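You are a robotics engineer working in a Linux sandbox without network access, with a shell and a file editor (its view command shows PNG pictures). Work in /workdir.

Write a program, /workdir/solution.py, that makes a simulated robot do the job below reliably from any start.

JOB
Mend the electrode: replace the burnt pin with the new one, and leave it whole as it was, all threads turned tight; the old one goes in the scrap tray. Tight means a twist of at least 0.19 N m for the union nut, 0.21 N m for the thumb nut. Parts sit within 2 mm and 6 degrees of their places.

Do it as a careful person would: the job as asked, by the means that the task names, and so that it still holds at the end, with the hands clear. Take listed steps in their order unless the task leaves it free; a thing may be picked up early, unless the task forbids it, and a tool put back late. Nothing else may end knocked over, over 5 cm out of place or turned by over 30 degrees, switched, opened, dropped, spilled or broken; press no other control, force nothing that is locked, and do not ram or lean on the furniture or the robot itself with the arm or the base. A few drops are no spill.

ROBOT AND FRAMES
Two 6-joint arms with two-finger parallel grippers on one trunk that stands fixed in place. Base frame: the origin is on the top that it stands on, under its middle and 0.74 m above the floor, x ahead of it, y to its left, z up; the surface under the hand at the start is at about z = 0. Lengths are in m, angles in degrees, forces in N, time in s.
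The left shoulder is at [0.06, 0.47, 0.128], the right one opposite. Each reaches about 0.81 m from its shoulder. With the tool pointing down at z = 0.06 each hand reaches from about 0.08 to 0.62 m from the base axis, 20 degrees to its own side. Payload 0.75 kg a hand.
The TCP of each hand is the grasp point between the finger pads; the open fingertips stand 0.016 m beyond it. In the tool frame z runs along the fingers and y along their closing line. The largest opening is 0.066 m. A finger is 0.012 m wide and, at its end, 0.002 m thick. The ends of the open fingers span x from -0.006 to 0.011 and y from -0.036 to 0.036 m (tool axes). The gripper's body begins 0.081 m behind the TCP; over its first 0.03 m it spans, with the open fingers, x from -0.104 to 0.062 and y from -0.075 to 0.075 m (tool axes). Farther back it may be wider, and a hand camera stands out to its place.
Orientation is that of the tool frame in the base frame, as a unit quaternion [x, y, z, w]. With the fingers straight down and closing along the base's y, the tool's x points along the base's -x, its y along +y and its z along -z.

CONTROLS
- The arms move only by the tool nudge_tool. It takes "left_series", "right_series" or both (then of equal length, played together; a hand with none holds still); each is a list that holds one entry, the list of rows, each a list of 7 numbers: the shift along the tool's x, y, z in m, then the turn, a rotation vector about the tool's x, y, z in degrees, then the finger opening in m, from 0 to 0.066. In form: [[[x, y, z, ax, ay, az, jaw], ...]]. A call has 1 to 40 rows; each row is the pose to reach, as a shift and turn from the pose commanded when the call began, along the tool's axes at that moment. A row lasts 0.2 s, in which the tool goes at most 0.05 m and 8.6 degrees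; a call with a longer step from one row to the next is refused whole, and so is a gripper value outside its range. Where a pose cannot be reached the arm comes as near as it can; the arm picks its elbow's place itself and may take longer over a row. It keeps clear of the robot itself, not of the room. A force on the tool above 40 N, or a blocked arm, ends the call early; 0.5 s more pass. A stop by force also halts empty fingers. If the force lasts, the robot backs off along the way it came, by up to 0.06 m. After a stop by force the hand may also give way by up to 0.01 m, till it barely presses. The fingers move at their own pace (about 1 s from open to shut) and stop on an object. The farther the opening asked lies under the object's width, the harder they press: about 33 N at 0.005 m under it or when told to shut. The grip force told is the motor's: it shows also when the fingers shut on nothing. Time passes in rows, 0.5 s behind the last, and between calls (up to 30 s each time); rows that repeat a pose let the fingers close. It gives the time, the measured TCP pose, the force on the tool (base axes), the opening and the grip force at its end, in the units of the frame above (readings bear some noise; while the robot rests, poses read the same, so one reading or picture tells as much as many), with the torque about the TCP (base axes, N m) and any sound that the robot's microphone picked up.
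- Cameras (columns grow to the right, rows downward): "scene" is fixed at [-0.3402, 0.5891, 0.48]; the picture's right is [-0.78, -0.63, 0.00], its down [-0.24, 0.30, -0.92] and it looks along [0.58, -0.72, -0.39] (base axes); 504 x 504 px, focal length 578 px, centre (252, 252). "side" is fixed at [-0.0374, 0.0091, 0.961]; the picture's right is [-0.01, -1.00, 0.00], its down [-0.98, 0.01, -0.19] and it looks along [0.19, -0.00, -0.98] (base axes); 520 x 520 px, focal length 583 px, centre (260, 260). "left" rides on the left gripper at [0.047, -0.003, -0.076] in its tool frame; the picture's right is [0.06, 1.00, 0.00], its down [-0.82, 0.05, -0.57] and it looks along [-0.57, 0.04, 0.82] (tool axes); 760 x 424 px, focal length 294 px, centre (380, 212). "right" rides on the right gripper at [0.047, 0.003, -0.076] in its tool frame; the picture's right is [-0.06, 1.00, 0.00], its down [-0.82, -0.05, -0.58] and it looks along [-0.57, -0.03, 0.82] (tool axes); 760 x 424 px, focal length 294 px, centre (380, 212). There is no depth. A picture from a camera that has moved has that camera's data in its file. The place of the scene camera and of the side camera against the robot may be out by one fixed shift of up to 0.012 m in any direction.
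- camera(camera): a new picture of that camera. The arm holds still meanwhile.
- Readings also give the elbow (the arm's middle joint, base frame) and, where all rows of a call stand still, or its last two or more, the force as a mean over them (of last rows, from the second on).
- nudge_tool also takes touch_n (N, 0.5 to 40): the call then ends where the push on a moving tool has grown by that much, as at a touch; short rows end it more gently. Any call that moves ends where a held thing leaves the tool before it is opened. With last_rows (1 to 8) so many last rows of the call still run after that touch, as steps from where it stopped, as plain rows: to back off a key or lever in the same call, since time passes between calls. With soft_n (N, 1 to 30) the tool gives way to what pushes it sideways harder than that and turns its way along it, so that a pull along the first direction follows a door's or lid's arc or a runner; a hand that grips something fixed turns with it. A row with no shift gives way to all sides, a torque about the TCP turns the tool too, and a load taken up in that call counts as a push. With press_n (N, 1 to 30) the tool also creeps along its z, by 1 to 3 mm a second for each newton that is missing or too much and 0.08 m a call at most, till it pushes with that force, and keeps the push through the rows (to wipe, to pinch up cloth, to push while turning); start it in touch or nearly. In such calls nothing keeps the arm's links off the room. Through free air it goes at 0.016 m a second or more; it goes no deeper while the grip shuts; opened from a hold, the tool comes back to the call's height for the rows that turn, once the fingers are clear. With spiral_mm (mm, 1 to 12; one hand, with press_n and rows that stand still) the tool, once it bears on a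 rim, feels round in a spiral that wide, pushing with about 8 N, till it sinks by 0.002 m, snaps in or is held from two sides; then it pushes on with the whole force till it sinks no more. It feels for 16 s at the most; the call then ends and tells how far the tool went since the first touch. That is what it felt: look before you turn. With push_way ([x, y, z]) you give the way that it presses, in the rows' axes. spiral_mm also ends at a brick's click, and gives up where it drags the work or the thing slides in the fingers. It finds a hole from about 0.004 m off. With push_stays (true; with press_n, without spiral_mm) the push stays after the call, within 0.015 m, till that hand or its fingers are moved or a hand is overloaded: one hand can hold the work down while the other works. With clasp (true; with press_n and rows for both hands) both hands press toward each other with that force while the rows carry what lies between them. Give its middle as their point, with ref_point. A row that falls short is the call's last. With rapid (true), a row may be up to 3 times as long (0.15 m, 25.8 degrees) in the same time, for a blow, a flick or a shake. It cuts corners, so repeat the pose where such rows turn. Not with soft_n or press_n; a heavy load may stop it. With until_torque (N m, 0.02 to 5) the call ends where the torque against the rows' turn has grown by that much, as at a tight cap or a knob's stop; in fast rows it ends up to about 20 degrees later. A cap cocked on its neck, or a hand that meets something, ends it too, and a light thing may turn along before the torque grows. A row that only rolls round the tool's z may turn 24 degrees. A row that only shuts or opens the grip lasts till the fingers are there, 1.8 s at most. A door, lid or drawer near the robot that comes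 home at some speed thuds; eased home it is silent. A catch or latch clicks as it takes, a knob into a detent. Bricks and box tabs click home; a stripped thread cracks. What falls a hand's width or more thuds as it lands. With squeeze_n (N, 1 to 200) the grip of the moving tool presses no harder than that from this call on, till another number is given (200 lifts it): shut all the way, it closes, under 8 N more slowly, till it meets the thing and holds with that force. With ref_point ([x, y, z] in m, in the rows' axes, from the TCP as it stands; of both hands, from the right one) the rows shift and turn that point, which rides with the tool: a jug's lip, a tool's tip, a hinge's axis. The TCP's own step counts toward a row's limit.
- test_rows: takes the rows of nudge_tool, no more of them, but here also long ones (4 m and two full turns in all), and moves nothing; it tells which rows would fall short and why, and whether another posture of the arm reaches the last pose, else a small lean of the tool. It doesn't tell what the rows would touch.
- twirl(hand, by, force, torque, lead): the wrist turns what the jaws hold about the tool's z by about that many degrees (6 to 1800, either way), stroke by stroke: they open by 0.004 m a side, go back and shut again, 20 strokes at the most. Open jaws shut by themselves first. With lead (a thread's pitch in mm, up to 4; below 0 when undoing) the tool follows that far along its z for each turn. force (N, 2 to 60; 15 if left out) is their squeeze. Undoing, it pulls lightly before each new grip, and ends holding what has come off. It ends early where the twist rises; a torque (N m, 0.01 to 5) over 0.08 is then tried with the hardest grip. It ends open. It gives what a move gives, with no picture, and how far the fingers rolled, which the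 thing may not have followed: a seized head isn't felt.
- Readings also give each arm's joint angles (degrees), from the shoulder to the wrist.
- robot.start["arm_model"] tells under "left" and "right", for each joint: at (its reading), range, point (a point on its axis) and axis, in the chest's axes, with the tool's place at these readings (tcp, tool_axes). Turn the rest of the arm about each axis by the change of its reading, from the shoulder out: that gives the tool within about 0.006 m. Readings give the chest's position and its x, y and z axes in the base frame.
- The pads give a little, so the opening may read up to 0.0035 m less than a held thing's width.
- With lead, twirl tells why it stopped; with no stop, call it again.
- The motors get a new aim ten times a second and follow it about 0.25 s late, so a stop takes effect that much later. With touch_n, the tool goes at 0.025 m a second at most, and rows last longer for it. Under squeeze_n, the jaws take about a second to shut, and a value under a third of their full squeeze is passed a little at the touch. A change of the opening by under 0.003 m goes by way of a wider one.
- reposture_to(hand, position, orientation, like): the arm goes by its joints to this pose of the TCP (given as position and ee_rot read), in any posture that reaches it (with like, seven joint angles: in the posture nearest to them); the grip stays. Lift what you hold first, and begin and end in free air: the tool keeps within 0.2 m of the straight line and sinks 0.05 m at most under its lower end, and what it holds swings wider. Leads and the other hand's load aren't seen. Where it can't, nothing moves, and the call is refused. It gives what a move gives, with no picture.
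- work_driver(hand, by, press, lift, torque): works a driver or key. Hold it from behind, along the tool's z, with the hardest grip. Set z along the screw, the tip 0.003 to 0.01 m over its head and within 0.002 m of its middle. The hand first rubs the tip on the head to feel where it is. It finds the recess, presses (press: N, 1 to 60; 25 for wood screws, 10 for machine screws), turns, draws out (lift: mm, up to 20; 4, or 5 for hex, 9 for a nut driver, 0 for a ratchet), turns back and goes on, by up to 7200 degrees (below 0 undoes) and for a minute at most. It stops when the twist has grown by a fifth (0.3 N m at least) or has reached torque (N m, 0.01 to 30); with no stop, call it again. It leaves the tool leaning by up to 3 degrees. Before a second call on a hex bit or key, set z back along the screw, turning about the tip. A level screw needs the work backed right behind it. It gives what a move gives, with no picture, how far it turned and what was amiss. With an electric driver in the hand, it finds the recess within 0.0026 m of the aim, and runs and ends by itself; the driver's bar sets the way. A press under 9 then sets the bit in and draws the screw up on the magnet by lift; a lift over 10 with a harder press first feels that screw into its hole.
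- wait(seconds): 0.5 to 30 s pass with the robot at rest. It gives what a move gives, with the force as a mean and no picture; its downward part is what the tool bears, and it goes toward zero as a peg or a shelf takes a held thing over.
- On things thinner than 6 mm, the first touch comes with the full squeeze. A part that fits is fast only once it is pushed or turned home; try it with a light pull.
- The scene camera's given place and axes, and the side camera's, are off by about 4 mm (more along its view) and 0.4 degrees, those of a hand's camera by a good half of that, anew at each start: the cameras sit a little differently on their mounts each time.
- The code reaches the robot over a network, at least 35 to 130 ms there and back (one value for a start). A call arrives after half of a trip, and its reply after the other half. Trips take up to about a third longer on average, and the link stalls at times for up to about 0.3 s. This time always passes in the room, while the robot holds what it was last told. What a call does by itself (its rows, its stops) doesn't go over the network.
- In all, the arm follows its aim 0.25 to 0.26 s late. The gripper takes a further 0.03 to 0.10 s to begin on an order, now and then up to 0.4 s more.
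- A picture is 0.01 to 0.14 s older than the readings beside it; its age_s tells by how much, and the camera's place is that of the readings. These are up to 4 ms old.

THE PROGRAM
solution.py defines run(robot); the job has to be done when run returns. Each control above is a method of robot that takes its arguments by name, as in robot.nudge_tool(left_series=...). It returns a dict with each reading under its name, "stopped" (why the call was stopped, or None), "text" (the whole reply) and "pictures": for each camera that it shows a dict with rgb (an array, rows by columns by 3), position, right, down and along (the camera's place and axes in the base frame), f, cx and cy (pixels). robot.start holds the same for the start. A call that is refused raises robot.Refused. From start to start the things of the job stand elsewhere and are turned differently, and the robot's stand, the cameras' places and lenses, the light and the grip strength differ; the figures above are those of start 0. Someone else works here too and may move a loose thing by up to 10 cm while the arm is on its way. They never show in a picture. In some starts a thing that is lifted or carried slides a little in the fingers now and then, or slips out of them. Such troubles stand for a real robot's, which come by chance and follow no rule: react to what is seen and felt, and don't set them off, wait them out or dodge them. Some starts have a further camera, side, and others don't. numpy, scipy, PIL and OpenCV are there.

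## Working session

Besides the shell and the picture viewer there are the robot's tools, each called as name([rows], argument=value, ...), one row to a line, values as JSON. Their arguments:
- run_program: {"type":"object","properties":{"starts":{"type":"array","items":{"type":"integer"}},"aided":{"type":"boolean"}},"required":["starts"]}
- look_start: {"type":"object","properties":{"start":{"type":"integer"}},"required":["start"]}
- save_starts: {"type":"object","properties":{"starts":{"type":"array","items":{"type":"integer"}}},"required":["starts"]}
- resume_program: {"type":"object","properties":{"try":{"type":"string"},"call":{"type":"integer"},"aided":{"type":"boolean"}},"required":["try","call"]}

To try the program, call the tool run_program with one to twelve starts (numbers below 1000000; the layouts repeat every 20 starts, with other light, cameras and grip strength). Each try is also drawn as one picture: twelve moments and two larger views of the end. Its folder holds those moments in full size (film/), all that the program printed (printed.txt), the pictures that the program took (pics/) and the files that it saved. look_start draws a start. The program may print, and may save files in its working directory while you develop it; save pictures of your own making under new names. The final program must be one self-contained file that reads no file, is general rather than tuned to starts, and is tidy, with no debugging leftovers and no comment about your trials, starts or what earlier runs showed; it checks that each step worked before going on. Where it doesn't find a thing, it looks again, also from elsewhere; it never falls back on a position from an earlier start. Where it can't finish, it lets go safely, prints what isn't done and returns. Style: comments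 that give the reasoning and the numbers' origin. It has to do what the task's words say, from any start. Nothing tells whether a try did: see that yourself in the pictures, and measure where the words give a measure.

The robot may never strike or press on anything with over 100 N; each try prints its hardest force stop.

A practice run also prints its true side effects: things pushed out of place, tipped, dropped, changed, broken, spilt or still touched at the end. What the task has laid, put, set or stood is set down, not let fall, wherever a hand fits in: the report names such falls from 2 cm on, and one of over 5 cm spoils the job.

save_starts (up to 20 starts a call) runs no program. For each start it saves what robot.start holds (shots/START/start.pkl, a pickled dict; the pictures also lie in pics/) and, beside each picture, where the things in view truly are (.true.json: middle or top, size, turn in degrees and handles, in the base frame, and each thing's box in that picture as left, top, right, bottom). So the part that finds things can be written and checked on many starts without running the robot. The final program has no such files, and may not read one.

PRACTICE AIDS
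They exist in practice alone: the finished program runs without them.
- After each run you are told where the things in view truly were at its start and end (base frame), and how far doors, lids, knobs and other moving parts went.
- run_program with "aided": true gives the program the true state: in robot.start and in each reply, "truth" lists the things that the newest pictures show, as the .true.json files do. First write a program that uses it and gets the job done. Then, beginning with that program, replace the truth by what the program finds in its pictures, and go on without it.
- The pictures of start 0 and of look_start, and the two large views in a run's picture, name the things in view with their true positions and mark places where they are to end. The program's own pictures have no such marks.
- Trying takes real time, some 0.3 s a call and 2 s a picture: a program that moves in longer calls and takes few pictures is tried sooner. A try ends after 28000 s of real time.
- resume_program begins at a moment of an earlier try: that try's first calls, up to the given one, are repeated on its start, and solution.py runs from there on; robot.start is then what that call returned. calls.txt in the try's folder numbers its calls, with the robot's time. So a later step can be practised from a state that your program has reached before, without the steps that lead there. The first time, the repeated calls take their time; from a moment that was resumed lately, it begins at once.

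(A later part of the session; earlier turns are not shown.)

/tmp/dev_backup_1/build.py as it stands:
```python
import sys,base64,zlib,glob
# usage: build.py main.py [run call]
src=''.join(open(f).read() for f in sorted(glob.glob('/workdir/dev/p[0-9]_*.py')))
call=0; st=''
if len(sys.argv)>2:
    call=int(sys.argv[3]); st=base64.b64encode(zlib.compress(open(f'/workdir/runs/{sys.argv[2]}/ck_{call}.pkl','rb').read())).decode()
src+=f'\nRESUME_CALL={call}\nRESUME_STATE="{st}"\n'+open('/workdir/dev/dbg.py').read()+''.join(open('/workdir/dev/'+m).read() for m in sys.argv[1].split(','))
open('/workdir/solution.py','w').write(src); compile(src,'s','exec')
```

```bash
cd /workdir; cat dev/p6_job.py
```

```text
# ---------------------------------------------------------------- the job

UPRIGHT = 12 * DEG    # a part that tilts less than this stands on its foot, or falls onto it
SLOW = 0.006          # m a row, for a part that slides on a stud, on the pin or in the bore
ON_AXIS = (0.004, 1)  # so near its own axis, at any height, a part is guided by the jig


class Job(Scene):

    # ---- choosing grips and places

    def roomiest(self, arm, part, choices, points, room=0.005):
        """Of (tool pose, drawback) pairs, the one that best weighs the room for the hand, on its way straight
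        down too, against the drawback (in m of room). None if none is within reach and leaves the
        gripper's body that `room`."""
        points = points[np.linalg.norm(points[:, :2] - choices[0][0][:2, 3], axis=1) < 0.25]
        rated = []
        for tool, drawback in choices:
            fingers, body = np.min([hand_gaps(raised(tool, height), part.jaw, points)
                                    for height in np.arange(0, 0.08, 0.015)], axis=0)
            if fingers > 0.001 and body > room:
                rated.append((2 * min(fingers, 0.006) + min(body, 0.02) - drawback, tool))
        rated.sort(key=lambda pair: -pair[0])
        return next((tool for _, tool in rated if arm.posture(tool) is not None), None)

    def hold_for(self, arm, part, T, in_hand, room=0.005):
        """The tool pose for the part at T, turned about the vertical in any way that makes no difference to it."""
        choices = []
        for spin in np.arange(0, 360, part.period or 30) * DEG:
            yaw = spin if part.period else spin - yaw_of(T @ inv(in_hand))
            tool = upright(T[:3, 3], yaw) @ pose(rot=T[:3, :3]) @ inv(in_hand)
            # Turned a little toward the far side, the last joint has the most room and the camera a free view.
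            drawback = 0.002 * abs(wrap(yaw_of(tool) + arm.side * 10 * DEG))
            choices.append((tool, drawback + (0.05 if part.period and arm.holding and spin else 0)))
        return self.roomiest(arm, part, choices, self.obstacles(part), room)

    def grip_for(self, arm, part):
        """The grip from above for a part that stands; None if it has fallen over or is hemmed in."""
        if not isinstance(part, Part) or tilt_of(part.T) > UPRIGHT:
            return None
        return self.hold_for(arm, part, upright(part.T[:3, 3], yaw_of(part.T)), part.upright_hold)

    def free_places(self, arm, part):
        """Poses for the part on bare bench on the arm's side, the nearest first. Each leaves 25 mm for the
        fingers all round, and 40 mm to the bench's border."""
        points = self.obstacles(part)
        taken = cKDTree(points[points[:, 2] < 0.15, :2])
        cells = self.bench.cells[::2, ::2].reshape(-1, 3)
        cells = cells[((cells - self.jig.place)[:, 1] * arm.side > 0) & (self.bench.room_at(cells) > 0.05)]
        cells = cells[taken.query(cells[:, :2])[0] > 0.03]
        for cell in cells[np.argsort(np.linalg.norm(cells - part.place * [1, 1, 0], axis=1))]:
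            for spin in (0, np.pi / 2)[:2 if part.period else 1]:
                T = upright(cell, yaw_of(self.jig.T) + spin)
                outline = apply(T, part.cloud[::3])
                if self.bench.room_at(outline).min() > 0.04 and taken.query(outline[:, :2])[0].min() > 0.025:
                    yield T

    def place_for(self, arm):
        """A pose on the bench for the held part, as nearly upright as the hand has ample room for."""
        part = arm.holding
        part.T = arm.tool @ arm.in_hand
        level = turn(np.arctan2(part.T[1, 2], part.T[0, 2]) * UP)
        for tilt in sorted(rest + more for rest in part.rests for more in (0, 5, 10)):
            rot = level @ turn([0, tilt * DEG - tilt_of(part.T), 0]) @ level.T @ part.T[:3, :3]
            for place in itertools.islice(self.free_places(arm, part), 0, 400, 1 if tilt_of(part.T) < UPRIGHT else 20):
                T = place if part.period else part.resting(place[:3, 3], 0, rot)
                if self.hold_for(arm, part, T, arm.in_hand, 0.018 if tilt_of(part.T) < UPRIGHT else 0.008) is not None:
                    return T
        raise Trouble(f'there is no room on the bench for the {part.name}')

    # ---- taking up

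    def hover(self, arm, thing):
        """A picture from over the thing; from over its grip if it is a part that stands."""
        grip = self.grip_for(arm, thing)
        if grip is not None:
            return self.look_down(arm, grip[:3, 3] + 0.045 * UP, yaw_of(grip))
        return self.look_down(arm, thing.place + (0.035 + thing.size) * UP, -arm.side * np.pi / 2)

    def locate(self, thing, lean=0.0):
        """Makes sure where the thing is now, and gives the arm for it: the nearer one, reckoned from `lean`
        to the left of it."""
        for _ in range(3):
            arm = self.arm_near(thing.place + [0, lean, 0])
            if not arm.practised:
                self.calibrate(arm)
            if not thing.astray:
                view = self.hover(arm, thing)
                if view and self.measure(view, thing):
                    return arm
            self.search(thing)
            thing.astray = False
        raise Trouble(f'the {thing.name} cannot be made out')

    def grasp(self, arm, part, grip):
        """Brings the open fingers straight down round the part."""
        arm.jaw = part.jaw
        shift, angle = arm.miss(grip)
        if np.hypot(*shift[:2]) > 0.008 or angle > 8 * DEG:
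            self.travel(arm, raised(grip, 0.04))
        arm.settle(raised(grip, max(arm.tool[2, 3] - grip[2, 3], 0)), 2 * MM)
        arm.move(grip, step=0.008, touch_n=25)
        if arm.tool[2, 3] > grip[2, 3] + 0.007:
            raise Trouble(f'the fingers do not get down to the {part.name}')
        arm.settle(grip, 0.8 * MM)

    def close_on(self, arm, part):
        arm.set_jaw(0)
        if not -0.0045 < arm.opening - part.width < 0.002:   # the pads give by up to 3.5 mm
            raise Trouble(f'the fingers did not close on the {part.name}')
        arm.holding, arm.in_hand = part, inv(arm.tool) @ part.T
        arm.in_hand[1, 3] -= apply(arm.in_hand, np.array([0, 0, part.belly]))[1]   # the fingers centre it

    def take(self, part, lean=0.0):
        """Finds the part, stands it up or unscrews it as need be, and lifts it clear. Gives the arm."""
        for _ in range(5):
            arm = self.locate(part, lean)
            grip = self.grip_for(arm, part)
            if grip is not None:
                break
            self.stand_up(arm, part)
        else:
            raise Trouble(f'the {part.name} will not stand')
        part.T = upright(part.T[:3, 3], yaw_of(part.T))
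        on_jig = self.at_seat(part, within=ON_AXIS)
        self.grasp(arm, part, grip)
        if on_jig and part.pitch:
            self.unscrew(arm, part)
        else:
            self.close_on(arm, part)
        if on_jig:
            self.draw_off(arm)
        else:
            arm.move(raised(arm.tool, 0.02), step=SLOW)
        return arm

    def draw_off(self, arm):
        """Lifts the held part along its axis till it is free. Rubbing on the loose part inside it, it can take
        that one along; so partway up it is moved round in a small circle, which lets that drop back."""
        part = arm.holding
        foot = arm.tool @ arm.in_hand

        def tool_at(height):
            return pose([*(self.jig.T @ part.seat)[:2, 3], height], foot[:3, :3]) @ inv(arm.in_hand)

        inner = next((other for other in self.core[self.core.index(part) + 1:] if self.at_seat(other)), None) \
            if part in self.core else None
        partway = tool_at(part.seat[2, 3] + part.parted)
        for again in range(3):
            if inner and (again or arm.tool[2, 3] < partway[2, 3]):
                arm.move(partway, step=SLOW, free=not again, touch_n=12 if again else 30)
                arm.move(*(pose([0.0015 * np.cos(a), 0.0015 * np.sin(a), 0]) @ partway
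                           for a in np.arange(9) * np.pi / 4), free=False)
                arm.settle(partway, 0.8 * MM)
            arm.move(tool_at(part.free + (0.02 if inner else 0.008)), step=SLOW)   # from there the inner one shows
            if not inner or self.seated(self.look(arm), inner):
                return
        inner.astray = True

    def stand_up(self, arm, part):
        """Grips a fallen part with the hand leaning toward its top, and sets it down on free bench with the
        hand leaning the other way; that turns it by up to 90 degrees. One that stands hemmed in is
        fetched out in the same way."""
        tilt, axis, belly = tilt_of(part.T), part.T[:3, 2], apply(part.T, np.array([0, 0, part.belly]))
        headings = [np.arctan2(axis[1], axis[0])] if np.sin(tilt) > np.sin(UPRIGHT) else np.arange(12) * np.pi / 6
        if part.period:
            headings = [yaw_of(part.T), yaw_of(part.T) + np.pi]
        choices = [(pose(belly, turn(heading * UP) @ turn([0, lean, 0])) @ fingers_down([0, 0, 0], flip) @ pose(-PAD),
                    0.06 * abs(min(tilt, 45 * DEG) - lean))
                   for heading in headings for flip in (0, np.pi) for lean in np.arange(-30, 46, 5) * DEG]
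        grip = self.roomiest(arm, part, choices, self.obstacles(part))
        if grip is None:
            raise Trouble(f'there is no room to grip the {part.name}')
        self.grasp(arm, part, grip)
        self.close_on(arm, part)
        arm.move(raised(arm.tool, 0.02), step=SLOW)
        self.put_aside(arm)

    # ---- setting down

    def check_hold(self, view):
        """Finds how the part sits in the fingers. It can slide along the pads and swing about the line
        between them; where it doesn't show as it was, larger slides and swings are tried."""
        arm, part = view.arm, view.arm.holding
        about_pads = adjoint(inv(arm.in_hand) @ pose(PAD))
        doubt = about_pads @ spread(np.array([1.5, 0.4, 2]), np.array([0.7, 3, 0.7])) @ about_pads.T

        def fit_from(swing, x, z):
            in_hand = pose(PAD + [x * MM, 0, z * MM], turn([0, swing * DEG, 0])) @ pose(-PAD) @ arm.in_hand
            return view.match(inv(arm.lens) @ in_hand, doubt, part.shape, (), False)

        fit = fit_from(0, 0, 0)
        if fit.share < FOUND + 0.04:
            fit = max([fit] + [fit_from(swing, x, z) for swing in (-24, -12, 0, 12, 24)
                               for x, z in ((0, 0), (-5, 0), (5, 0), (0, 5), (0, -5))], key=lambda fit: fit.score)
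        if fit.share > FOUND - 0.08:
            arm.in_hand = arm.lens @ fit.T

    def lower(self, arm, tool):
        """Goes straight down to the tool pose and 1.5 mm beyond; tells whether the part got there."""
        for _ in range(3):
            before = arm.tool[2, 3]
            arm.move(raised(tool, -0.0015), step=0.005, free=False, touch_n=15)
            if arm.tool[2, 3] < tool[2, 3] + 0.0005 or arm.tool[2, 3] > before - 0.001:
                break
        return arm.tool[2, 3] < tool[2, 3] + 0.003

    def put(self, arm, T, entry, within):
        """Brings the part to T, straight down from `entry` above it, where it is lined up to `within`, and
        lets go. Tells whether it got there; if not, it is still held."""
        part = arm.holding
        tool = self.hold_for(arm, part, T, arm.in_hand)
        if tool is not None:
            self.travel(arm, raised(tool, entry))
            self.check_hold(self.look(arm))
            tool = self.hold_for(arm, part, T, arm.in_hand)
        if tool is None:
            return False
        if arm.miss(tool)[1] > 8 * DEG:
            self.travel(arm, raised(tool, entry))
        arm.settle(raised(tool, entry), within)
        if not self.lower(arm, tool):
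            return False
        self.release(arm)
        return True

    def release(self, arm):
        part, arm.holding = arm.holding, None
        part.T = arm.tool @ arm.in_hand
        arm.set_jaw(part.jaw)

    def withdraw(self, arm):
        arm.move(raised(arm.tool, 0.04), step=0.01)

    def put_aside(self, arm):
        """Sets the held part on free bench. A place where it meets something is kept clear of from then on."""
        for _ in range(3):
            T = self.place_for(arm)
            done = self.put(arm, T, 0.012, 2 * MM)
            self.withdraw(arm)
            if done:
                return
            self.things.append(Thing('something', [Solid(0, 28, 15, '', hollow=True)], T=pose(T[:3, 3] * [1, 1, 0])))
        raise Trouble(f'the {arm.holding.name} cannot be set down')

    # ---- threads

    def stroke(self, arm):
        """The range of the last joint through which the hand can roll here, clear of the trunk and the leaflet."""
        points = np.vstack([apply(self.trunk.T, self.trunk.cloud), self.bench.cloud])
        ends = []
        for way in (-1, 1):
            angle = 0
            while abs(arm.rolled + angle + way * 3 * DEG) < 166 * DEG and hand_gaps(
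                    arm.tool @ upright([0, 0, 0], angle + way * 3 * DEG), WIDE_OPEN, points)[1] > MARGIN:
                angle += way * 3 * DEG
            ends.append(arm.rolled + angle)
        if ends[1] - ends[0] < np.pi / 2:
            raise Trouble('the hand has no room to turn')
        return ends

    def centre(self, arm, nut, turns, within=0.8 * MM, offset=0.0):
        """Sets the open fingers round the nut as it stands so many turns above its seat."""
        height = nut.grip + nut.pitch * np.clip(turns, 0, nut.turns_on)
        arm.settle(fingers_down((self.jig.T @ nut.seat)[:3, 3] + height * UP, yaw_of(arm.tool)) @ pose([-offset, 0, 0]),
                   within)

    def unscrew(self, arm, nut):
        """Undoes the nut, stroke by stroke, till it follows a light pull. Ends holding it."""
        loosely, start = nut.width + 0.007, arm.rolled
        low, high = self.stroke(arm)
        for _ in range(4):
            goal = nut.undone + max(nut.turns_on - nut.undone, 0.5) + 0.4
            while nut.undone < goal - 0.01:
                angle = min(high - low, (goal - nut.undone) * 2 * np.pi)
                arm.roll(low + angle - arm.rolled, loosely)
                self.centre(arm, nut, nut.undone, 1.2 * MM)
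                arm.roll(-angle, 0, nut.pitch * angle / (2 * np.pi))
                if arm.opening < nut.width - 0.0045:
                    raise Trouble(f'the fingers missed the {nut.name}')
                nut.undone += angle / (2 * np.pi)
            arm.roll(start - arm.rolled, loosely)
            self.centre(arm, nut, nut.turns_on, offset=PAD[0])
            nut.T = self.jig.T @ nut.loose
            self.close_on(arm, nut)
            # The soft arm may trail by 6 mm, so a free nut rises by at least half of this.
            held = arm.tool
            arm.move(raised(held, 0.012), step=SLOW, free=False, touch_n=20)
            if arm.tool[2, 3] > held[2, 3] + 0.005:
                return
            arm.move(held, free=False)
            arm.holding = None
        raise Trouble(f'the {nut.name} does not come off')

    def screw_on(self, arm, nut):
        """Runs the nut down till the twist rises, then tightens it in small steps."""
        loosely, turns, idle = nut.width + 0.007, 0, []
        low, high = self.stroke(arm)
        angle = high - low
        # The thread may take up to one turn to catch. Strokes that can reach the seat go at half the speed,
        # since a stop takes effect 0.25 s late.
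        while turns < nut.turns_on + 2.5:
            arm.roll(low - arm.rolled, loosely)
            self.centre(arm, nut, nut.turns_on - max(turns - 0.5, 0), 1.2 * MM)
            turns += angle / (2 * np.pi)
            nut.undone = max(nut.turns_on - turns, 0)
            if not arm.roll(angle, 0, -nut.pitch * angle / (2 * np.pi), until_torque=0.1,
                            rate=(23 if turns < nut.turns_on - 0.3 else 12) * DEG):
                turns -= (high - arm.rolled) / (2 * np.pi)
                if turns > nut.turns_on - 0.6:
                    break
            else:
                idle.append(arm.torque)
        else:
            raise Trouble(f'the {nut.name} does not run down')
        self.tighten(arm, nut, max(np.median(idle), 0) if idle else 0.05, (low + high) / 2)

    def tighten(self, arm, nut, idle, middle):
        """The twist is the wrist's torque less that of free running. It is brought 0.1 N m above what is asked,
        five times the reading's noise. It grows by about 0.017 N m a degree."""
        for _ in range(3):
            arm.roll(middle - 30 * DEG - arm.rolled, nut.width + 0.007)
            self.centre(arm, nut, 0, offset=PAD[0])   # off the pads' middle, the nut walks out under this load
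            arm.set_jaw(0)
            twists = [0.0]
            while arm.rolled < middle + 30 * DEG and np.mean(twists[-2:]) < nut.tight + 0.1:
                arm.roll(np.clip((nut.tight + 0.1 - twists[-1]) / 0.035, 1.5, 5) * DEG, 0, hold=2)
                twists.append(arm.torque - idle)
            arm.set_jaw(nut.jaw)
            if max(np.convolve(twists, [0.5, 0.5], 'valid')) > nut.tight + 0.06:
                return
        raise Trouble(f'the {nut.name} does not come tight')

    # ---- the steps

    def lay_aside(self, part):
        arm = self.take(part, -self.tray_side * 0.02)
        self.put_aside(arm)
        self.locate(part)

    def scrap(self, pin):
        """Stands the pin in the tray, and looks at both afterwards. One that fell in is set down anew."""
        if pin.astray or not self.in_tray(pin):
            self.locate(self.tray)
            arm = self.take(pin, self.tray_side * 0.09)
            if not self.put(arm, upright(self.tray.T[:3, 3] * [1, 1, 0] + TRAY_FLOOR * UP), 0.03, 2 * MM):
                raise Trouble(f'the {pin.name} does not go down into the tray')
            self.withdraw(arm)
        self.locate(self.tray)
        self.locate(pin)
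        if not self.in_tray(pin):
            raise Trouble(f'the {pin.name} is not in the tray')

    def in_tray(self, pin):
        return (np.abs(apply(inv(self.tray.T) @ pin.T, pin.cloud))[:, :2] < self.tray.high[:2]).all()

    def install(self, part):
        arm = self.take(part)
        T = self.jig.T @ part.loose
        for _ in range(3):
            if self.put(arm, T, part.free + 0.004 - T[2, 3], 0.4 * MM):
                break
            if self.at_seat(part, arm.tool @ arm.in_hand, ON_AXIS):
                self.draw_off(arm)
        else:
            raise Trouble(f'the {part.name} does not go down into its place')
        if part.pitch:
            part.undone = part.turns_on
            self.screw_on(arm, part)
        self.withdraw(arm)
        part.T = self.jig.T @ part.seat
        view = self.hover(arm, part)
        if not (view and self.seated(view, part)):
            part.astray = True
            raise Trouble(f'the {part.name} is not on its seat')

    def free_hand(self, arm):
        """After trouble: a part still held is left on the jig if it is caught there, else set on the bench."""
        part = arm.holding
        if part:
            part.T = arm.tool @ arm.in_hand
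            caught = self.at_seat(part, within=ON_AXIS) and part.T[2, 3] < part.free - 0.003
            if arm.opening > 0.003 and not caught:
                try:
                    return self.put_aside(arm)
                except Slipped:
                    part.T = arm.tool @ arm.in_hand
                except Trouble:   # with no better place, it goes down where it is
                    arm.move(raised(arm.tool, -apply(arm.tool @ arm.in_hand, part.cloud)[:, 2].min()),
                             step=SLOW, free=False, touch_n=12)
            self.release(arm)
            part.astray = True
        elif arm.jaw == 0:
            arm.set_jaw(arm.opening + 0.01)
        self.withdraw(arm)

    def do(self, step, part):
        for _ in range(4):
            try:
                return step(part)
            except Trouble as trouble:
                print(f'{trouble}; trying again')
                if self.busy:
                    self.free_hand(self.busy)
        raise Trouble(f'gave up on the {part.name}')

    def steps(self):
        """Off from the top down, on again in the reverse order; the last step is a check of the tray."""
        self.tray_side = np.sign((self.tray.place - self.jig.place)[1])
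        nuts = sorted(self.thumb_nuts, key=lambda nut: -self.tray_side * nut.place[1])
        covers = [*nuts, self.guard, self.union_nut, self.face, self.sleeve]
        return ([(self.lay_aside, part) for part in covers] + [(self.scrap, self.old_pin)]
                + [(self.install, part) for part in [self.new_pin, *covers[::-1]]] + [(self.scrap, self.old_pin)])

    def leave(self):
        """Lets go of whatever is still held, and takes the hand away from the work."""
        arm = self.busy
        if arm:
            if arm.holding or arm.jaw == 0:
                self.free_hand(arm)
            self.rest(arm)


def run(robot):
    job, steps = Job(robot), None
    try:
        job.survey()
        steps = job.steps()
        while steps:
            job.do(*steps[0])
            steps.pop(0)
        print('The electrode is mended, and the burnt pin is in the scrap tray.')
    except (Trouble, np.linalg.LinAlgError) as trouble:
        left = ', '.join(f'{step.__name__.replace("_", " ")} {part.name}' for step, part in steps or ())
        print(f'Stopped: {trouble}. Not done: {left or "the whole job"}.')
    try:
        job.leave()
    except Trouble as trouble:
        print(f'The hand could not be taken away: {trouble}.')
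```

```bash
cd /workdir; cat dev/build.py dev/hooks.py dev/t_drop.py dev/lib.py dev/pv.py dev/pl.py
```

```text
import sys,base64,zlib,glob
# usage: build.py main.py[,..] [run call]   |  build.py final
src=''.join(open(f).read() for f in sorted(glob.glob('/workdir/dev/p[0-9]_*.py')))
if sys.argv[1]!='final':
    call=0; st=''
    if len(sys.argv)>2:
        call=int(sys.argv[3]); st=base64.b64encode(open(f'/workdir/runs/{sys.argv[2]}/ck_{call}.pkl','rb').read()).decode()
    src+=f'\nRESUME_CALL={call}\nRESUME_STATE="{st}"\n'+open('/workdir/dev/dbg.py').read()+''.join(open('/workdir/dev/'+m).read() for m in sys.argv[1].split(','))
open('/workdir/solution.py','w').write(src); compile(src,'s','exec')
G={}
def P(*a): print(G['r'].n,f"{G['r'].clock:.0f}s",*a)
def hook(cls,name,after=None,before=None):
    f=getattr(cls,name)
    def g(s,*a,**k):
        b=before(s,*a,**k) if before else None
        r=f(s,*a,**k)
        if after: after(s,r,b,*a,**k)
        return r
    setattr(cls,name,g)
def base(job):
    # world frame -> true base frame, from the jig's true pose
    if 'jig' not in G: return inv(job.trunk.T)
    y=min((np.pi/2,-np.pi/2),key=lambda y:abs(wrap(y-yaw_of(job.jig.T))))
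    return upright([*G['jig'][:2],0],y)@inv(job.jig.T)
def vs(job,thing,T=None):
    T=thing.T if T is None else T
    p=apply(base(job)@T,thing.middle); t=truth(G['r'],thing.name,p)
    s=f'{thing.name} at {p*1000} tilt {tilt_of(T)/DEG:.1f}'
    if t: s+=f" err {(p-t['centre'])*1000} true tilt {t['tilt']} yaw {t['yaw']}"
    return s
def snap(view):
    job=G['job']; a=view.arm
    open(f'v_{G["r"].n}.pkl','wb').write(dumps(dict(n=G['r'].n,arm=a.name,rgb=view.rgb,f=view.f,q=view.q,opening=view.opening,errors=a.errors,lens=a.lens,camera=a.camera(view),
        things=[(t.name,t.T) for t in job.things],holding=a.holding and job.things.index(a.holding),in_hand=a.in_hand,truth=G['r'].truth,base=base(job) if job.jig.T is not None else None)))
hook(Arm,'look',lambda s,r,b:snap(r))
def keep(s,r,b,*a,**k): G['fit']=r
hook(View,'match',keep)
hook(Scene,'sight',lambda s,r,b,view,*a:P('sight',view.arm.name,f"{G['fit'].share:.2f} {G['fit'].count}",(view.arm.tool-b)[:3,3]*1000),lambda s,view,*a:view.arm.tool)
hook(Scene,'measure',lambda s,r,b,view,thing:P('measure',r,f"{G['fit'].share:.2f} {G['fit'].count}",vs(s,thing),'moved',(thing.T-b)[:3,3]*1000),lambda s,view,thing:thing.T)
hook(Scene,'inspect',lambda s,r,b,thing,place:P('inspect',r,apply(base(s),place)*1000,vs(s,thing) if r else ''))
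hook(Scene,'search',None,lambda s,thing:P('SEARCH',vs(s,thing)))
hook(Scene,'calibrate',lambda s,r,b,arm:P('calibrated',arm.name,'zero',arm.errors[:6]/DEG,'jig in base',(inv(twist(arm.errors[8:14]))@s.jig.T)[:2,3]*1000,'by trunk',(inv(s.trunk.T)@s.jig.T)[:2,3]*1000))
def ch(s,r,b,view):
    a=view.arm; x=untwist(a.in_hand@pose([0,0,a.holding.belly]) @inv(b@pose([0,0,a.holding.belly])))
    bl=np.array([0,0,a.holding.belly])
    P('hold',f"{G['fit'].share:.2f} {G['fit'].count}",'belly',apply(a.in_hand,bl)*1000,'shift',(apply(a.in_hand,bl)-apply(b,bl))*1000,'turn',x[3:]/DEG,vs(s,a.holding,a.tool@a.in_hand))
hook(Job,'check_hold',ch,lambda s,view:view.arm.in_hand)
hook(Job,'close_on',lambda s,r,b,arm,part:P('closed',arm.name,part.name,round(arm.opening*1000,1),'yaw',round(yaw_of(arm.tool)/DEG),'lean',round(180-tilt_of(arm.tool)/DEG),'belly',apply(arm.in_hand,np.array([0,0,part.belly]))*1000))
hook(Job,'lower',lambda s,r,b,arm,tool:P('lower',r,'entry miss',b*1000,'end miss',arm.miss(tool)[0]*1000,'F',arm.reply[arm.name+'_force']),lambda s,arm,tool:arm.miss(tool)[0][:2])
hook(Scene,'seated',lambda s,r,b,view,part:P('seated',r,f"{G['fit'].share:.2f} {G['fit'].count}",vs(s,part,G['fit'].T)))
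hook(Job,'stroke',lambda s,r,b,arm:P('stroke',np.array(r)/DEG))
def rl(s,r,b,angle,jaw,*a,**k):
    if jaw==0: P('roll',round(angle/DEG,1),'did',round((s.rolled-b)/DEG,1),'T',s.torque,'o',round(s.opening*1000,1),'tool',apply(base(G['job']),s.tool[:3,3])*1000)
hook(Arm,'roll',rl,lambda s,*a,**k:s.rolled)
def run(robot):
    robot=G['r']=Spy(robot); t0=time.time(); out=sys.stdout; sys.stdout=open('dev.txt','w',buffering=1)
    try:
        if RESUME_STATE:
            job,first,jig=restore(robot); G['job']=job
            if jig: G['jig']=jig
        else:
            t=truth(robot,'spatter guard')
            if t: G['jig']=t['centre']
            job=G['job']=Job(robot); job.survey(); first=0; job.plan=[(f.__name__,p) for f,p in job.steps()]
            P('surveyed',vs(job,job.tray),vs(job,job.new_pin))
        main(robot,job,first)
    except Exception: print(traceback.format_exc())
    finally:
        print('real',round(time.time()-t0),'cpu',round(time.process_time()))
        pickle.dump(robot.log,open('log.pkl','wb'))
        sys.stdout.close(); sys.stdout=out; L=open('dev.txt').read().split('\n')
        print(sum('trying again' in l for l in L),'retries;',sum('SEARCH' in l for l in L),'searches;',' | '.join(l[:80] for l in L[-4:] if l))
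def main(robot,job,first):
    for k,(name,part) in enumerate(job.plan):
        if k<first: continue
        checkpoint(robot,(job,k,G.get('jig'))); P('=====',k,name,part.name)
        job.do(getattr(job,name),part)
    job.rest(job.busy); P('DONE')
# dev: drop every part once on its first carry
_rng=np.random.default_rng(int(time.time()*1000)%100000); G['drop']=False
_move=Arm.move
def _mv(s,*goals,**k):
    if G['drop'] and s.holding and k.get('step')==0.03:
        G['drop']=False; n=_rng.integers(1,len(goals)+1)
        if len(goals)>2: _move(s,*goals[:n],**k)
        P('DROP',vs(G['job'],s.holding,s.tool@s.in_hand))
        s.jaw=0; w=min(s.opening+0.008,0.066)
        s.take(s.robot.nudge_tool(**{s.name+'_series':[[[0,0,0,0,0,0,w]]*2+[[0,0,0,0,0,0,0]]*2]}))
        raise Slipped('dropped '+s.holding.name)
    return _move(s,*goals,**k)
Arm.move=_mv
hook(Job,'stand_up',lambda s,r,b,arm,part:P('stood',vs(s,part)),lambda s,arm,part:P('STAND_UP',vs(s,part)))
def main(robot,job,first):
    for k,(name,part) in enumerate(job.plan):
        if k<first: continue
        checkpoint(robot,(job,k,G.get('jig'))); P('=====',k,name,part.name); G['drop']=True
        job.do(getattr(job,name),part)
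    job.leave(); P('DONE')
import pickle,sys,glob
import numpy as np
for f in sorted(glob.glob('/workdir/dev/p[0-9]_*.py')): exec(open(f).read())
RESUME_CALL=0
exec(open('/workdir/dev/dbg.py').read())
def vw(run,n):
    return loads(open(f'/workdir/runs/{run}/v_{n}.pkl','rb').read())
def vlist(run): return sorted(int(f.split('_')[-1][:-4]) for f in glob.glob(f'/workdir/runs/{run}/v_*.pkl'))
def log(run): return pickle.load(open(f'/workdir/runs/{run}/log.pkl','rb'))
def mkview(d):
    w=View(dict(rgb=d['rgb'],f=d['f'],cx=380,cy=212)); w.mask_fingers(inv(d['lens']),d['opening']); return w
def crop(view,items,c,half=70,sc=3,label=''):
    im=cv2.resize(view.rgb[...,::-1],None,fx=sc,fy=sc,interpolation=cv2.INTER_CUBIC)
    for k,(shape,T) in enumerate(items):
        P,_=view.visible_edges(T,shape,[o for j,o in enumerate(items) if j!=k])
        for u in view.project(apply(T,P)): cv2.circle(im,tuple(((u+.5)*sc-.5).round().astype(int).tolist()),1,[(0,255,0),(255,0,255),(255,255,0),(0,255,255)][k%4],-1)
    im=np.pad(im,((half*sc*2,)*2,(half*sc*2,)*2,(0,0))); u,v=(np.clip(c,-half,[760+half,424+half]).astype(int)+2*half)*sc
    im=im[v-half*sc:v+half*sc,u-half*sc:u+half*sc].copy(); cv2.putText(im,str(label),(3,14),0,.5,(0,255,255))
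    return im
def sheet(ims,cols,name='/tmp/m.png'):
    ims=list(ims)
    while len(ims)%cols: ims.append(ims[0]*0)
    cv2.imwrite(name,np.vstack([np.hstack(ims[i:i+cols]) for i in range(0,len(ims),cols)]))
import sys; sys.path.insert(0,'/workdir/dev')
from lib import *
# pv.py run cols scale n1 n2 ...
run=sys.argv[1]; sc=float(sys.argv[3]); ims=[]
for n in sys.argv[4:]:
    im=cv2.resize(vw(run,n)['rgb'][...,::-1],None,fx=sc,fy=sc,interpolation=cv2.INTER_AREA); cv2.putText(im,n,(3,14),0,.5,(0,255,255)); ims.append(im)
sheet(ims,int(sys.argv[2]))
import sys; sys.path.insert(0,'/workdir/dev')
from lib import *
# pl.py run arm a b [thing]
run,arm,a,b=sys.argv[1:5]
for n,name,k,r in log(run):
    if int(a)<=n<=int(b):
        rows=k.get(arm+'_series',[[]])[0]
        t=[ (x['name'][:9],x['centre'],x.get('tilt'),x['yaw']) for x in r.get('truth',[]) if len(sys.argv)>5 and any(s in x['name'] for s in sys.argv[5:]) and 'centre' in x] if name=='camera' else ''
        if 'clock' not in r: print(n,name,t); continue
        print(n,name[:5],r['clock'],len(rows),np.array(rows[-1])*[1e3,1e3,1e3,1,1,1,1e3] if rows else '',np.array(r[arm+'_position'])*1000,'F',r[arm+'_force'],'T',r[arm+'_wrist_torque'][2],'o',r[arm+'_opening'],(r['stopped'] or '')[:60],t)
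```

```bash
cd /workdir; python3 dev/build.py final; wc -l solution.py; awk '$1>=212' runs/019_start8/dev.txt | cut -c1-230 | head -60; echo; awk '$1>=253' runs/019_start17/dev.txt | cut -c1-230 | head -50; tail -8 runs/019_start8/dev.txt | cut -c1-200;  tail -8 runs/019_start17/dev.txt | cut -c1-200
```

```text
1646 solution.py
checkpoint 15
dropped thumb nut; trying again
checkpoint 87
dropped thumb nut; trying again
checkpoint 193
dropped spatter guard; trying again
212 536s inspect True [240.8   1.6   3.4] spatter guard at [241.    1.4   3.9] tilt 0.5 err [-0.   0.4 -1.1] true tilt 0 yaw 90.0
214 539s measure True 0.85 215 spatter guard at [240.9   2.    3.5] tilt 0.6 err [-0.1  1.  -1.5] true tilt 0 yaw 90.0 moved [-0.2  0.5 -0.4]
214 539s STAND_UP spatter guard at [240.9   2.    3.5] tilt 0.6 err [-0.1  1.  -1.5] true tilt 0 yaw 90.0
there is no room to grip the spatter guard; trying again
217 544s measure True 0.86 216 spatter guard at [241.1   1.6   3.3] tilt 0.5 err [ 0.1  0.6 -1.7] true tilt 0 yaw 90.0 moved [ 0.2 -0.3 -0.2]
217 544s STAND_UP spatter guard at [241.1   1.6   3.3] tilt 0.5 err [ 0.1  0.6 -1.7] true tilt 0 yaw 90.0
there is no room to grip the spatter guard; trying again
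220 549s measure True 0.86 210 spatter guard at [241.2   0.9   3.3] tilt 0.5 err [ 0.2 -0.1 -1.7] true tilt 0 yaw 90.0 moved [ 0.2 -0.7  0. ]
220 549s STAND_UP spatter guard at [241.2   0.9   3.3] tilt 0.5 err [ 0.2 -0.1 -1.7] true tilt 0 yaw 90.0
there is no room to grip the spatter guard; trying again
Traceback (most recent call last):
  File "solution.py", line 1749, in run
    main(robot,job,first)
    ~~~~^^^^^^^^^^^^^^^^^
  File "solution.py", line 1780, in main
    job.do(getattr(job,name),part)
    ~~~~~~^^^^^^^^^^^^^^^^^^^^^^^^
  File "solution.py", line 1612, in do
    raise Trouble(f'gave up on the {part.name}')
<run_path>.Trouble: gave up on the spatter guard
real 916 cpu 57

checkpoint 15
dropped thumb nut; trying again
the thumb nut cannot be made out; trying again
checkpoint 111
dropped thumb nut; trying again
checkpoint 171
dropped spatter guard; trying again
checkpoint 213
dropped union nut; trying again
253 614s inspect True [55.6 95.2 17.5] union nut at [55.5 91.8 19.9] tilt 13.2 err [-0.5 -0.2  1.9] true tilt 29 yaw -44.0
255 618s measure True 0.76 248 union nut at [56.7 93.1 18.5] tilt 13.6 err [0.7 1.1 0.5] true tilt 29 yaw -44.0 moved [ 0.9  0.9 -1.4]
255 618s STAND_UP union nut at [56.7 93.1 18.5] tilt 13.6 err [0.7 1.1 0.5] true tilt 29 yaw -44.0
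the fingers did not close on the union nut; trying again
262 641s measure True 0.78 238 union nut at [57.8 93.7 17.8] tilt 13.7 err [ 0.8  0.7 -0.2] true tilt 29 yaw -44.0 moved [ 1.   0.5 -0.7]
262 641s STAND_UP union nut at [57.8 93.7 17.8] tilt 13.7 err [ 0.8  0.7 -0.2] true tilt 29 yaw -44.0
266 656s closed left union nut 42.9 yaw 124 lean 15 belly [ 3.6 -0.  11.8]
268 STOPPED stopped in row 27 (left hand): the held thing left the tool; the commanded pose is now the
the union nut slipped out of the left hand; trying again
270 669s SEARCH union nut at [ 45.5 112.   85.1] tilt 9.9 err [-11.5 -43.   67.1] true tilt 31 yaw 55.0
278 690s inspect False [ 58.9 153.    9.6] 
282 704s sight left 0.81 249 [0.1 0.1 0.2]
the union nut is nowhere to be seen; trying again
Traceback (most recent call last):
  File "solution.py", line 1749, in run
    main(robot,job,first)
    ~~~~^^^^^^^^^^^^^^^^^
  File "solution.py", line 1780, in main
    job.do(getattr(job,name),part)
    ~~~~~~^^^^^^^^^^^^^^^^^^^^^^^^
  File "solution.py", line 1612, in do
    raise Trouble(f'gave up on the {part.name}')
<run_path>.Trouble: gave up on the union nut
real 1247 cpu 62
  File "solution.py", line 1780, in main
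    job.do(getattr(job,name),part)
    ~~~~~~^^^^^^^^^^^^^^^^^^^^^^^^
  File "solution.py", line 1612, in do
    raise Trouble(f'gave up on the {part.name}')
<run_path>.Trouble: gave up on the spatter guard

real 916 cpu 57
  File "solution.py", line 1780, in main
    job.do(getattr(job,name),part)
    ~~~~~~^^^^^^^^^^^^^^^^^^^^^^^^
  File "solution.py", line 1612, in do
    raise Trouble(f'gave up on the {part.name}')
<run_path>.Trouble: gave up on the union nut

real 1247 cpu 62
```

run_program(starts=[111,113,116,118,119,106])

```text
start 111: the program ran to its end; ended at 1138 s after 452 calls; force stops 0; side effects: none; picture: runs/020_start111/film.png
truly, at the start (base frame, m): new pin middle [0.21, -0.19, 0.037], turned -90.0 degrees; copper electrode face middle [0.15, 0.0, 0.074], turned -90.0 degrees; spatter guard middle [0.15, 0.0, 0.077], turned -90.0 degrees; union nut middle [0.15, 0.0, 0.061], turned -90.0 degrees; thumb nut middle [0.15, 0.058, 0.091], turned -90.0 degrees; thumb nut middle [0.15, -0.058, 0.091], turned -90.0 degrees; burnt pin middle [0.15, 0.0, 0.073], turned -90.0 degrees; scrap tray top [0.21, 0.26, 0.004], turned -87.0 degrees; leaflet middle [0.42, 0.102, 0.133], turned -95.0 degrees; scrap tray middle [0.21, 0.26, 0.014], turned -87.0 degrees
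truly, at the end (base frame, m): new pin middle [0.15, 0.0, 0.073], turned -91.0 degrees; copper electrode face middle [0.15, 0.0, 0.074], turned -91.0 degrees; spatter guard middle [0.15, 0.0, 0.077], turned -90.0 degrees; union nut middle [0.15, 0.0, 0.061], turned 94.0 degrees; thumb nut middle [0.15, 0.058, 0.091], turned 173.0 degrees; thumb nut middle [0.15, -0.058, 0.091], turned 165.0 degrees; burnt pin middle [0.209, 0.262, 0.037], turned -92.0 degrees; scrap tray top [0.21, 0.26, 0.004], turned -87.0 degrees; scrap tray middle [0.21, 0.26, 0.014], turned -87.0 degrees; leaflet middle [0.42, 0.102, 0.133], turned -95.0 degrees
The electrode is mended, and the burnt pin is in the scrap tray.

start 113: the program ran to its end; ended at 1944 s after 771 calls; force stops 0; side effects: none; picture: runs/020_start113/film.png
truly, at the start (base frame, m): new pin middle [0.21, -0.19, 0.037], turned -90.0 degrees; copper electrode face middle [0.15, 0.0, 0.074], turned -90.0 degrees; spatter guard middle [0.15, 0.0, 0.077], turned -90.0 degrees; union nut middle [0.15, 0.0, 0.061], turned -90.0 degrees; thumb nut middle [0.15, 0.058, 0.091], turned -90.0 degrees; thumb nut middle [0.15, -0.058, 0.091], turned -90.0 degrees; burnt pin middle [0.15, 0.0, 0.073], turned -90.0 degrees; scrap tray top [0.21, 0.26, 0.004], turned -87.0 degrees; leaflet middle [0.358, -0.111, 0.133], turned -97.0 degrees; scrap tray middle [0.21, 0.26, 0.014], turned -87.0 degrees
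truly, at the end (base frame, m): new pin middle [0.21, -0.19, 0.037], turned -90.0 degrees; copper electrode face middle [0.15, 0.0, 0.074], turned -90.0 degrees; spatter guard middle [0.15, 0.0, 0.077], turned -90.0 degrees; union nut middle [0.15, 0.0, 0.061], turned 67.0 degrees; thumb nut middle [0.15, 0.058, 0.091], turned 175.0 degrees; thumb nut middle [0.15, -0.058, 0.091], turned 174.0 degrees; burnt pin middle [0.15, 0.0, 0.073], turned -99.0 degrees; scrap tray top [0.21, 0.26, 0.004], turned -87.0 degrees; scrap tray middle [0.21, 0.26, 0.014], turned -87.0 degrees; leaflet middle [0.374, -0.105, 0.133], turned -101.0 degrees
the burnt pin is nowhere to be seen; trying again
the burnt pin is nowhere to be seen; trying again
the burnt pin is nowhere to be seen; trying again
the burnt pin is nowhere to be seen; trying again
Stopped: gave up on the burnt pin. Not done: scrap burnt pin.

start 116: the program ran to its end; ended at 1058 s after 414 calls; force stops 0; side effects: none; picture: runs/020_start116/film.png
truly, at the start (base frame, m): new pin middle [0.21, -0.19, 0.037], turned -90.0 degrees; copper electrode face middle [0.15, 0.0, 0.074], turned -90.0 degrees; spatter guard middle [0.15, 0.0, 0.077], turned -90.0 degrees; union nut middle [0.15, 0.0, 0.061], turned -90.0 degrees; thumb nut middle [0.15, 0.058, 0.091], turned -90.0 degrees; thumb nut middle [0.15, -0.058, 0.091], turned -90.0 degrees; burnt pin middle [0.15, 0.0, 0.073], turned -90.0 degrees; scrap tray top [0.21, 0.26, 0.004], turned -87.0 degrees; leaflet middle [0.429, -0.023, 0.133], turned -80.0 degrees; scrap tray middle [0.21, 0.26, 0.014], turned -87.0 degrees
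truly, at the end (base frame, m): new pin middle [0.15, 0.0, 0.073], turned -90.0 degrees; copper electrode face middle [0.15, 0.0, 0.074], turned -90.0 degrees; spatter guard middle [0.15, 0.0, 0.077], turned -90.0 degrees; union nut middle [0.15, 0.0, 0.061], turned 68.0 degrees; thumb nut middle [0.15, 0.058, 0.091], turned 115.0 degrees; thumb nut middle [0.15, -0.058, 0.091], turned 171.0 degrees; burnt pin middle [0.21, 0.263, 0.037], turned -89.0 degrees; scrap tray top [0.21, 0.26, 0.004], turned -87.0 degrees; scrap tray middle [0.21, 0.26, 0.014], turned -87.0 degrees; leaflet middle [0.429, -0.023, 0.133], turned -80.0 degrees
The electrode is mended, and the burnt pin is in the scrap tray.

start 118: the program ran to its end; ended at 1098 s after 456 calls; force stops 0; side effects: none; picture: runs/020_start118/film.png
truly, at the start (base frame, m): new pin middle [0.21, -0.19, 0.037], turned -90.0 degrees; copper electrode face middle [0.15, 0.0, 0.074], turned -90.0 degrees; spatter guard middle [0.15, 0.0, 0.077], turned -90.0 degrees; union nut middle [0.15, 0.0, 0.061], turned -90.0 degrees; thumb nut middle [0.15, 0.058, 0.091], turned -90.0 degrees; thumb nut middle [0.15, -0.058, 0.091], turned -90.0 degrees; burnt pin middle [0.15, 0.0, 0.073], turned -90.0 degrees; scrap tray top [0.21, 0.26, 0.004], turned -87.0 degrees; leaflet middle [0.44, -0.052, 0.133], turned -74.0 degrees; scrap tray middle [0.21, 0.26, 0.014], turned -87.0 degrees
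truly, at the end (base frame, m): new pin middle [0.15, 0.0, 0.073], turned -90.0 degrees; copper electrode face middle [0.15, 0.0, 0.074], turned -90.0 degrees; spatter guard middle [0.15, 0.0, 0.077], turned -90.0 degrees; union nut middle [0.15, 0.0, 0.061], turned 71.0 degrees; thumb nut middle [0.15, 0.058, 0.091], turned 177.0 degrees; thumb nut middle [0.15, -0.058, 0.091], turned 172.0 degrees; burnt pin middle [0.21, 0.263, 0.037], turned -98.0 degrees; scrap tray top [0.21, 0.26, 0.004], turned -87.0 degrees; scrap tray middle [0.21, 0.26, 0.014], turned -87.0 degrees; leaflet middle [0.44, -0.052, 0.133], turned -74.0 degrees
the fingers do not get down to the spatter guard; trying again
The electrode is mended, and the burnt pin is in the scrap tray.

start 119: the program ran to its end; ended at 1112 s after 444 calls; force stops 0; side effects: none; picture: runs/020_start119/film.png
truly, at the start (base frame, m): new pin middle [0.21, -0.19, 0.037], turned -90.0 degrees; copper electrode face middle [0.15, 0.0, 0.074], turned -90.0 degrees; spatter guard middle [0.15, 0.0, 0.077], turned -90.0 degrees; union nut middle [0.15, 0.0, 0.061], turned -90.0 degrees; thumb nut middle [0.15, 0.058, 0.091], turned -90.0 degrees; thumb nut middle [0.15, -0.058, 0.091], turned -90.0 degrees; burnt pin middle [0.15, 0.0, 0.073], turned -90.0 degrees; scrap tray top [0.21, 0.26, 0.004], turned -87.0 degrees; leaflet middle [0.485, 0.033, 0.133], turned -102.0 degrees; scrap tray middle [0.21, 0.26, 0.014], turned -87.0 degrees
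truly, at the end (base frame, m): new pin middle [0.15, 0.0, 0.073], turned -90.0 degrees; copper electrode face middle [0.15, 0.0, 0.074], turned -89.0 degrees; spatter guard middle [0.15, 0.0, 0.077], turned -90.0 degrees; union nut middle [0.15, 0.0, 0.061], turned 71.0 degrees; thumb nut middle [0.15, 0.058, 0.091], turned 175.0 degrees; thumb nut middle [0.15, -0.058, 0.091], turned 174.0 degrees; burnt pin middle [0.21, 0.262, 0.037], turned -96.0 degrees; scrap tray top [0.21, 0.26, 0.004], turned -87.0 degrees; scrap tray middle [0.21, 0.26, 0.014], turned -87.0 degrees; leaflet middle [0.485, 0.033, 0.133], turned -102.0 degrees
the spatter guard slipped out of the right hand; trying again
The electrode is mended, and the burnt pin is in the scrap tray.

start 106: the program ran to its end; ended at 1127 s after 444 calls; force stops 0; side effects: none; picture: runs/020_start106/film.png
truly, at the start (base frame, m): new pin middle [0.21, -0.19, 0.037], turned -90.0 degrees; copper electrode face middle [0.15, 0.0, 0.074], turned -90.0 degrees; spatter guard middle [0.15, 0.0, 0.077], turned -90.0 degrees; union nut middle [0.15, 0.0, 0.061], turned -90.0 degrees; thumb nut middle [0.15, 0.058, 0.091], turned -90.0 degrees; thumb nut middle [0.15, -0.058, 0.091], turned -90.0 degrees; burnt pin middle [0.15, 0.0, 0.073], turned -90.0 degrees; scrap tray top [0.21, 0.26, 0.004], turned -87.0 degrees; leaflet middle [0.464, -0.111, 0.133], turned -81.0 degrees; scrap tray middle [0.21, 0.26, 0.014], turned -87.0 degrees
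truly, at the end (base frame, m): new pin middle [0.15, 0.0, 0.073], turned -89.0 degrees; copper electrode face middle [0.15, 0.0, 0.074], turned -90.0 degrees; spatter guard middle [0.15, 0.0, 0.077], turned -90.0 degrees; union nut middle [0.15, 0.0, 0.061], turned 65.0 degrees; thumb nut middle [0.15, 0.058, 0.091], turned 170.0 degrees; thumb nut middle [0.15, -0.058, 0.091], turned 173.0 degrees; burnt pin middle [0.209, 0.262, 0.037], turned -90.0 degrees; scrap tray top [0.21, 0.26, 0.004], turned -87.0 degrees; scrap tray middle [0.21, 0.26, 0.014], turned -87.0 degrees; leaflet middle [0.464, -0.111, 0.133], turned -81.0 degrees
The electrode is mended, and the burnt pin is in the scrap tray.
```

View /workdir/runs/020_start113/film.png

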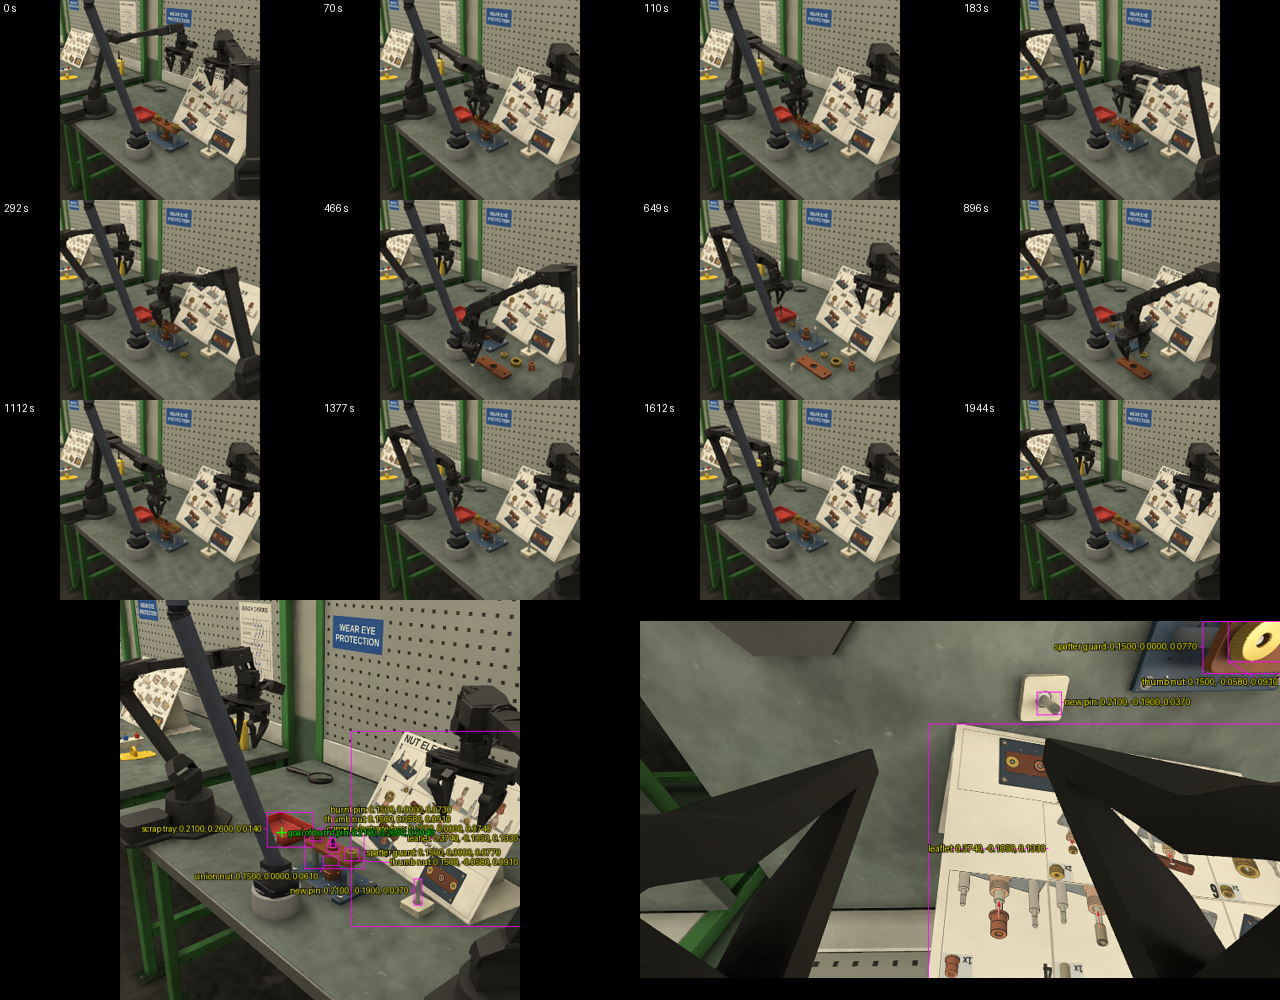

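```bash
cd /workdir; ls runs/020_start113 | head; ls runs/020_start113/pics | wc -l; ls runs/020_start113/pics | head -30; sed -n 1,30p runs/020_start113/calls.txt | cut -c1-200; cat dev/dbg.py
```

```text
calls.txt
film
film.png
pics
printed.txt
solution.py
458
000_left.json
000_left.png
000_right.json
000_right.png
000_scene.json
000_scene.png
000_side.json
000_side.png
005_left.json
005_left.png
008_left.json
008_left.png
010_left.json
010_left.png
014_right.json
014_right.png
017_right.json
017_right.png
019_right.json
019_right.png
023_left.json
023_left.png
026_left.json
026_left.png
028_left.json
028_left.png
031_left.json
031_left.png
074_left.json
074_left.png
1 3.6 s nudge_tool
2 7.3 s nudge_tool
3 11.5 s nudge_tool
4 11.6 s camera
5 14.3 s nudge_tool
6 14.4 s camera
7 17.1 s nudge_tool
8 17.2 s camera
9 22.1 s nudge_tool
10 26.4 s nudge_tool
11 26.4 s camera
12 29.1 s nudge_tool
13 29.2 s camera
14 31.9 s nudge_tool
15 32.0 s camera
16 47.3 s nudge_tool
17 52.0 s nudge_tool
18 52.1 s camera
19 58.1 s nudge_tool
20 58.2 s camera
21 61.7 s nudge_tool
22 61.8 s camera
23 64.3 s nudge_tool
24 64.4 s camera
25 68.5 s nudge_tool
26 69.9 s nudge_tool
27 71.3 s nudge_tool
28 72.7 s nudge_tool
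29 74.1 s nudge_tool
30 75.5 s nudge_tool


import pickle, base64, zlib, time, sys, io, copyreg, traceback, functools
np.set_printoptions(precision=1, suppress=True, linewidth=250)
class Spy:
    """dev only: counts and logs calls"""
    def __init__(s, robot):
        s._r=robot; s.start=robot.start; s.Refused=robot.Refused; s.n=RESUME_CALL; s.log=[]; s.truth=robot.start.get('truth'); s.clock=0
    def __getattr__(s,name):
        if name.startswith('_'): raise AttributeError(name)
        def f(**k):
            r=getattr(s._r,name)(**k)
            s.n+=1
            s.truth=r.get('truth',s.truth); s.clock=r.get('clock',s.clock)
            s.log.append((s.n,name,k,{a:b for a,b in r.items() if a not in('pictures',)}))
            if r.get('stopped'): print(s.n,'STOPPED',r['stopped'][:90])
            for l in r.get('text','').split('\n'):
                if 'heard' in l or 'short' in l: print(s.n,'TEXT',l[:200])
            return r
        return f
def truth(robot,name,near=None):
    name={'sleeve':'insulating sleeve','electrode face':'copper electrode face'}.get(name,name)
    L=[t for t in robot.truth or [] if t['name']==name and 'centre' in t]
    if not L: return None
    return min(L,key=lambda t:np.linalg.norm(np.array(t['centre'][:2])-near[:2])) if near is not None else L[0]
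class _P(pickle.Pickler):
    def persistent_id(s,o):
        if isinstance(o,Spy): return 'spy'
        if isinstance(o,type) and globals().get(o.__name__) is o and o.__module__==Spy.__module__: return 'cls:'+o.__name__
    def reducer_override(s,o):
        if type(o).__module__==Spy.__module__ and not isinstance(o,type) and globals().get(type(o).__name__) is type(o):
            return (copyreg._reconstructor,(type(o),object,None),o.__dict__)
        return NotImplemented
def dumps(state):
    b=io.BytesIO(); _P(b).dump(state); return zlib.compress(b.getvalue(),1)
def loads(data,robot=None):
    class U(pickle.Unpickler):
        def persistent_load(s,i): return robot if i=='spy' else globals()[i[4:]]
    return U(io.BytesIO(zlib.decompress(data))).load()
def checkpoint(robot,state):
    open(f'ck_{robot.n}.pkl','wb').write(dumps(state)); print('checkpoint',robot.n)
def restore(robot):
    return loads(base64.b64decode(RESUME_STATE),robot)
```

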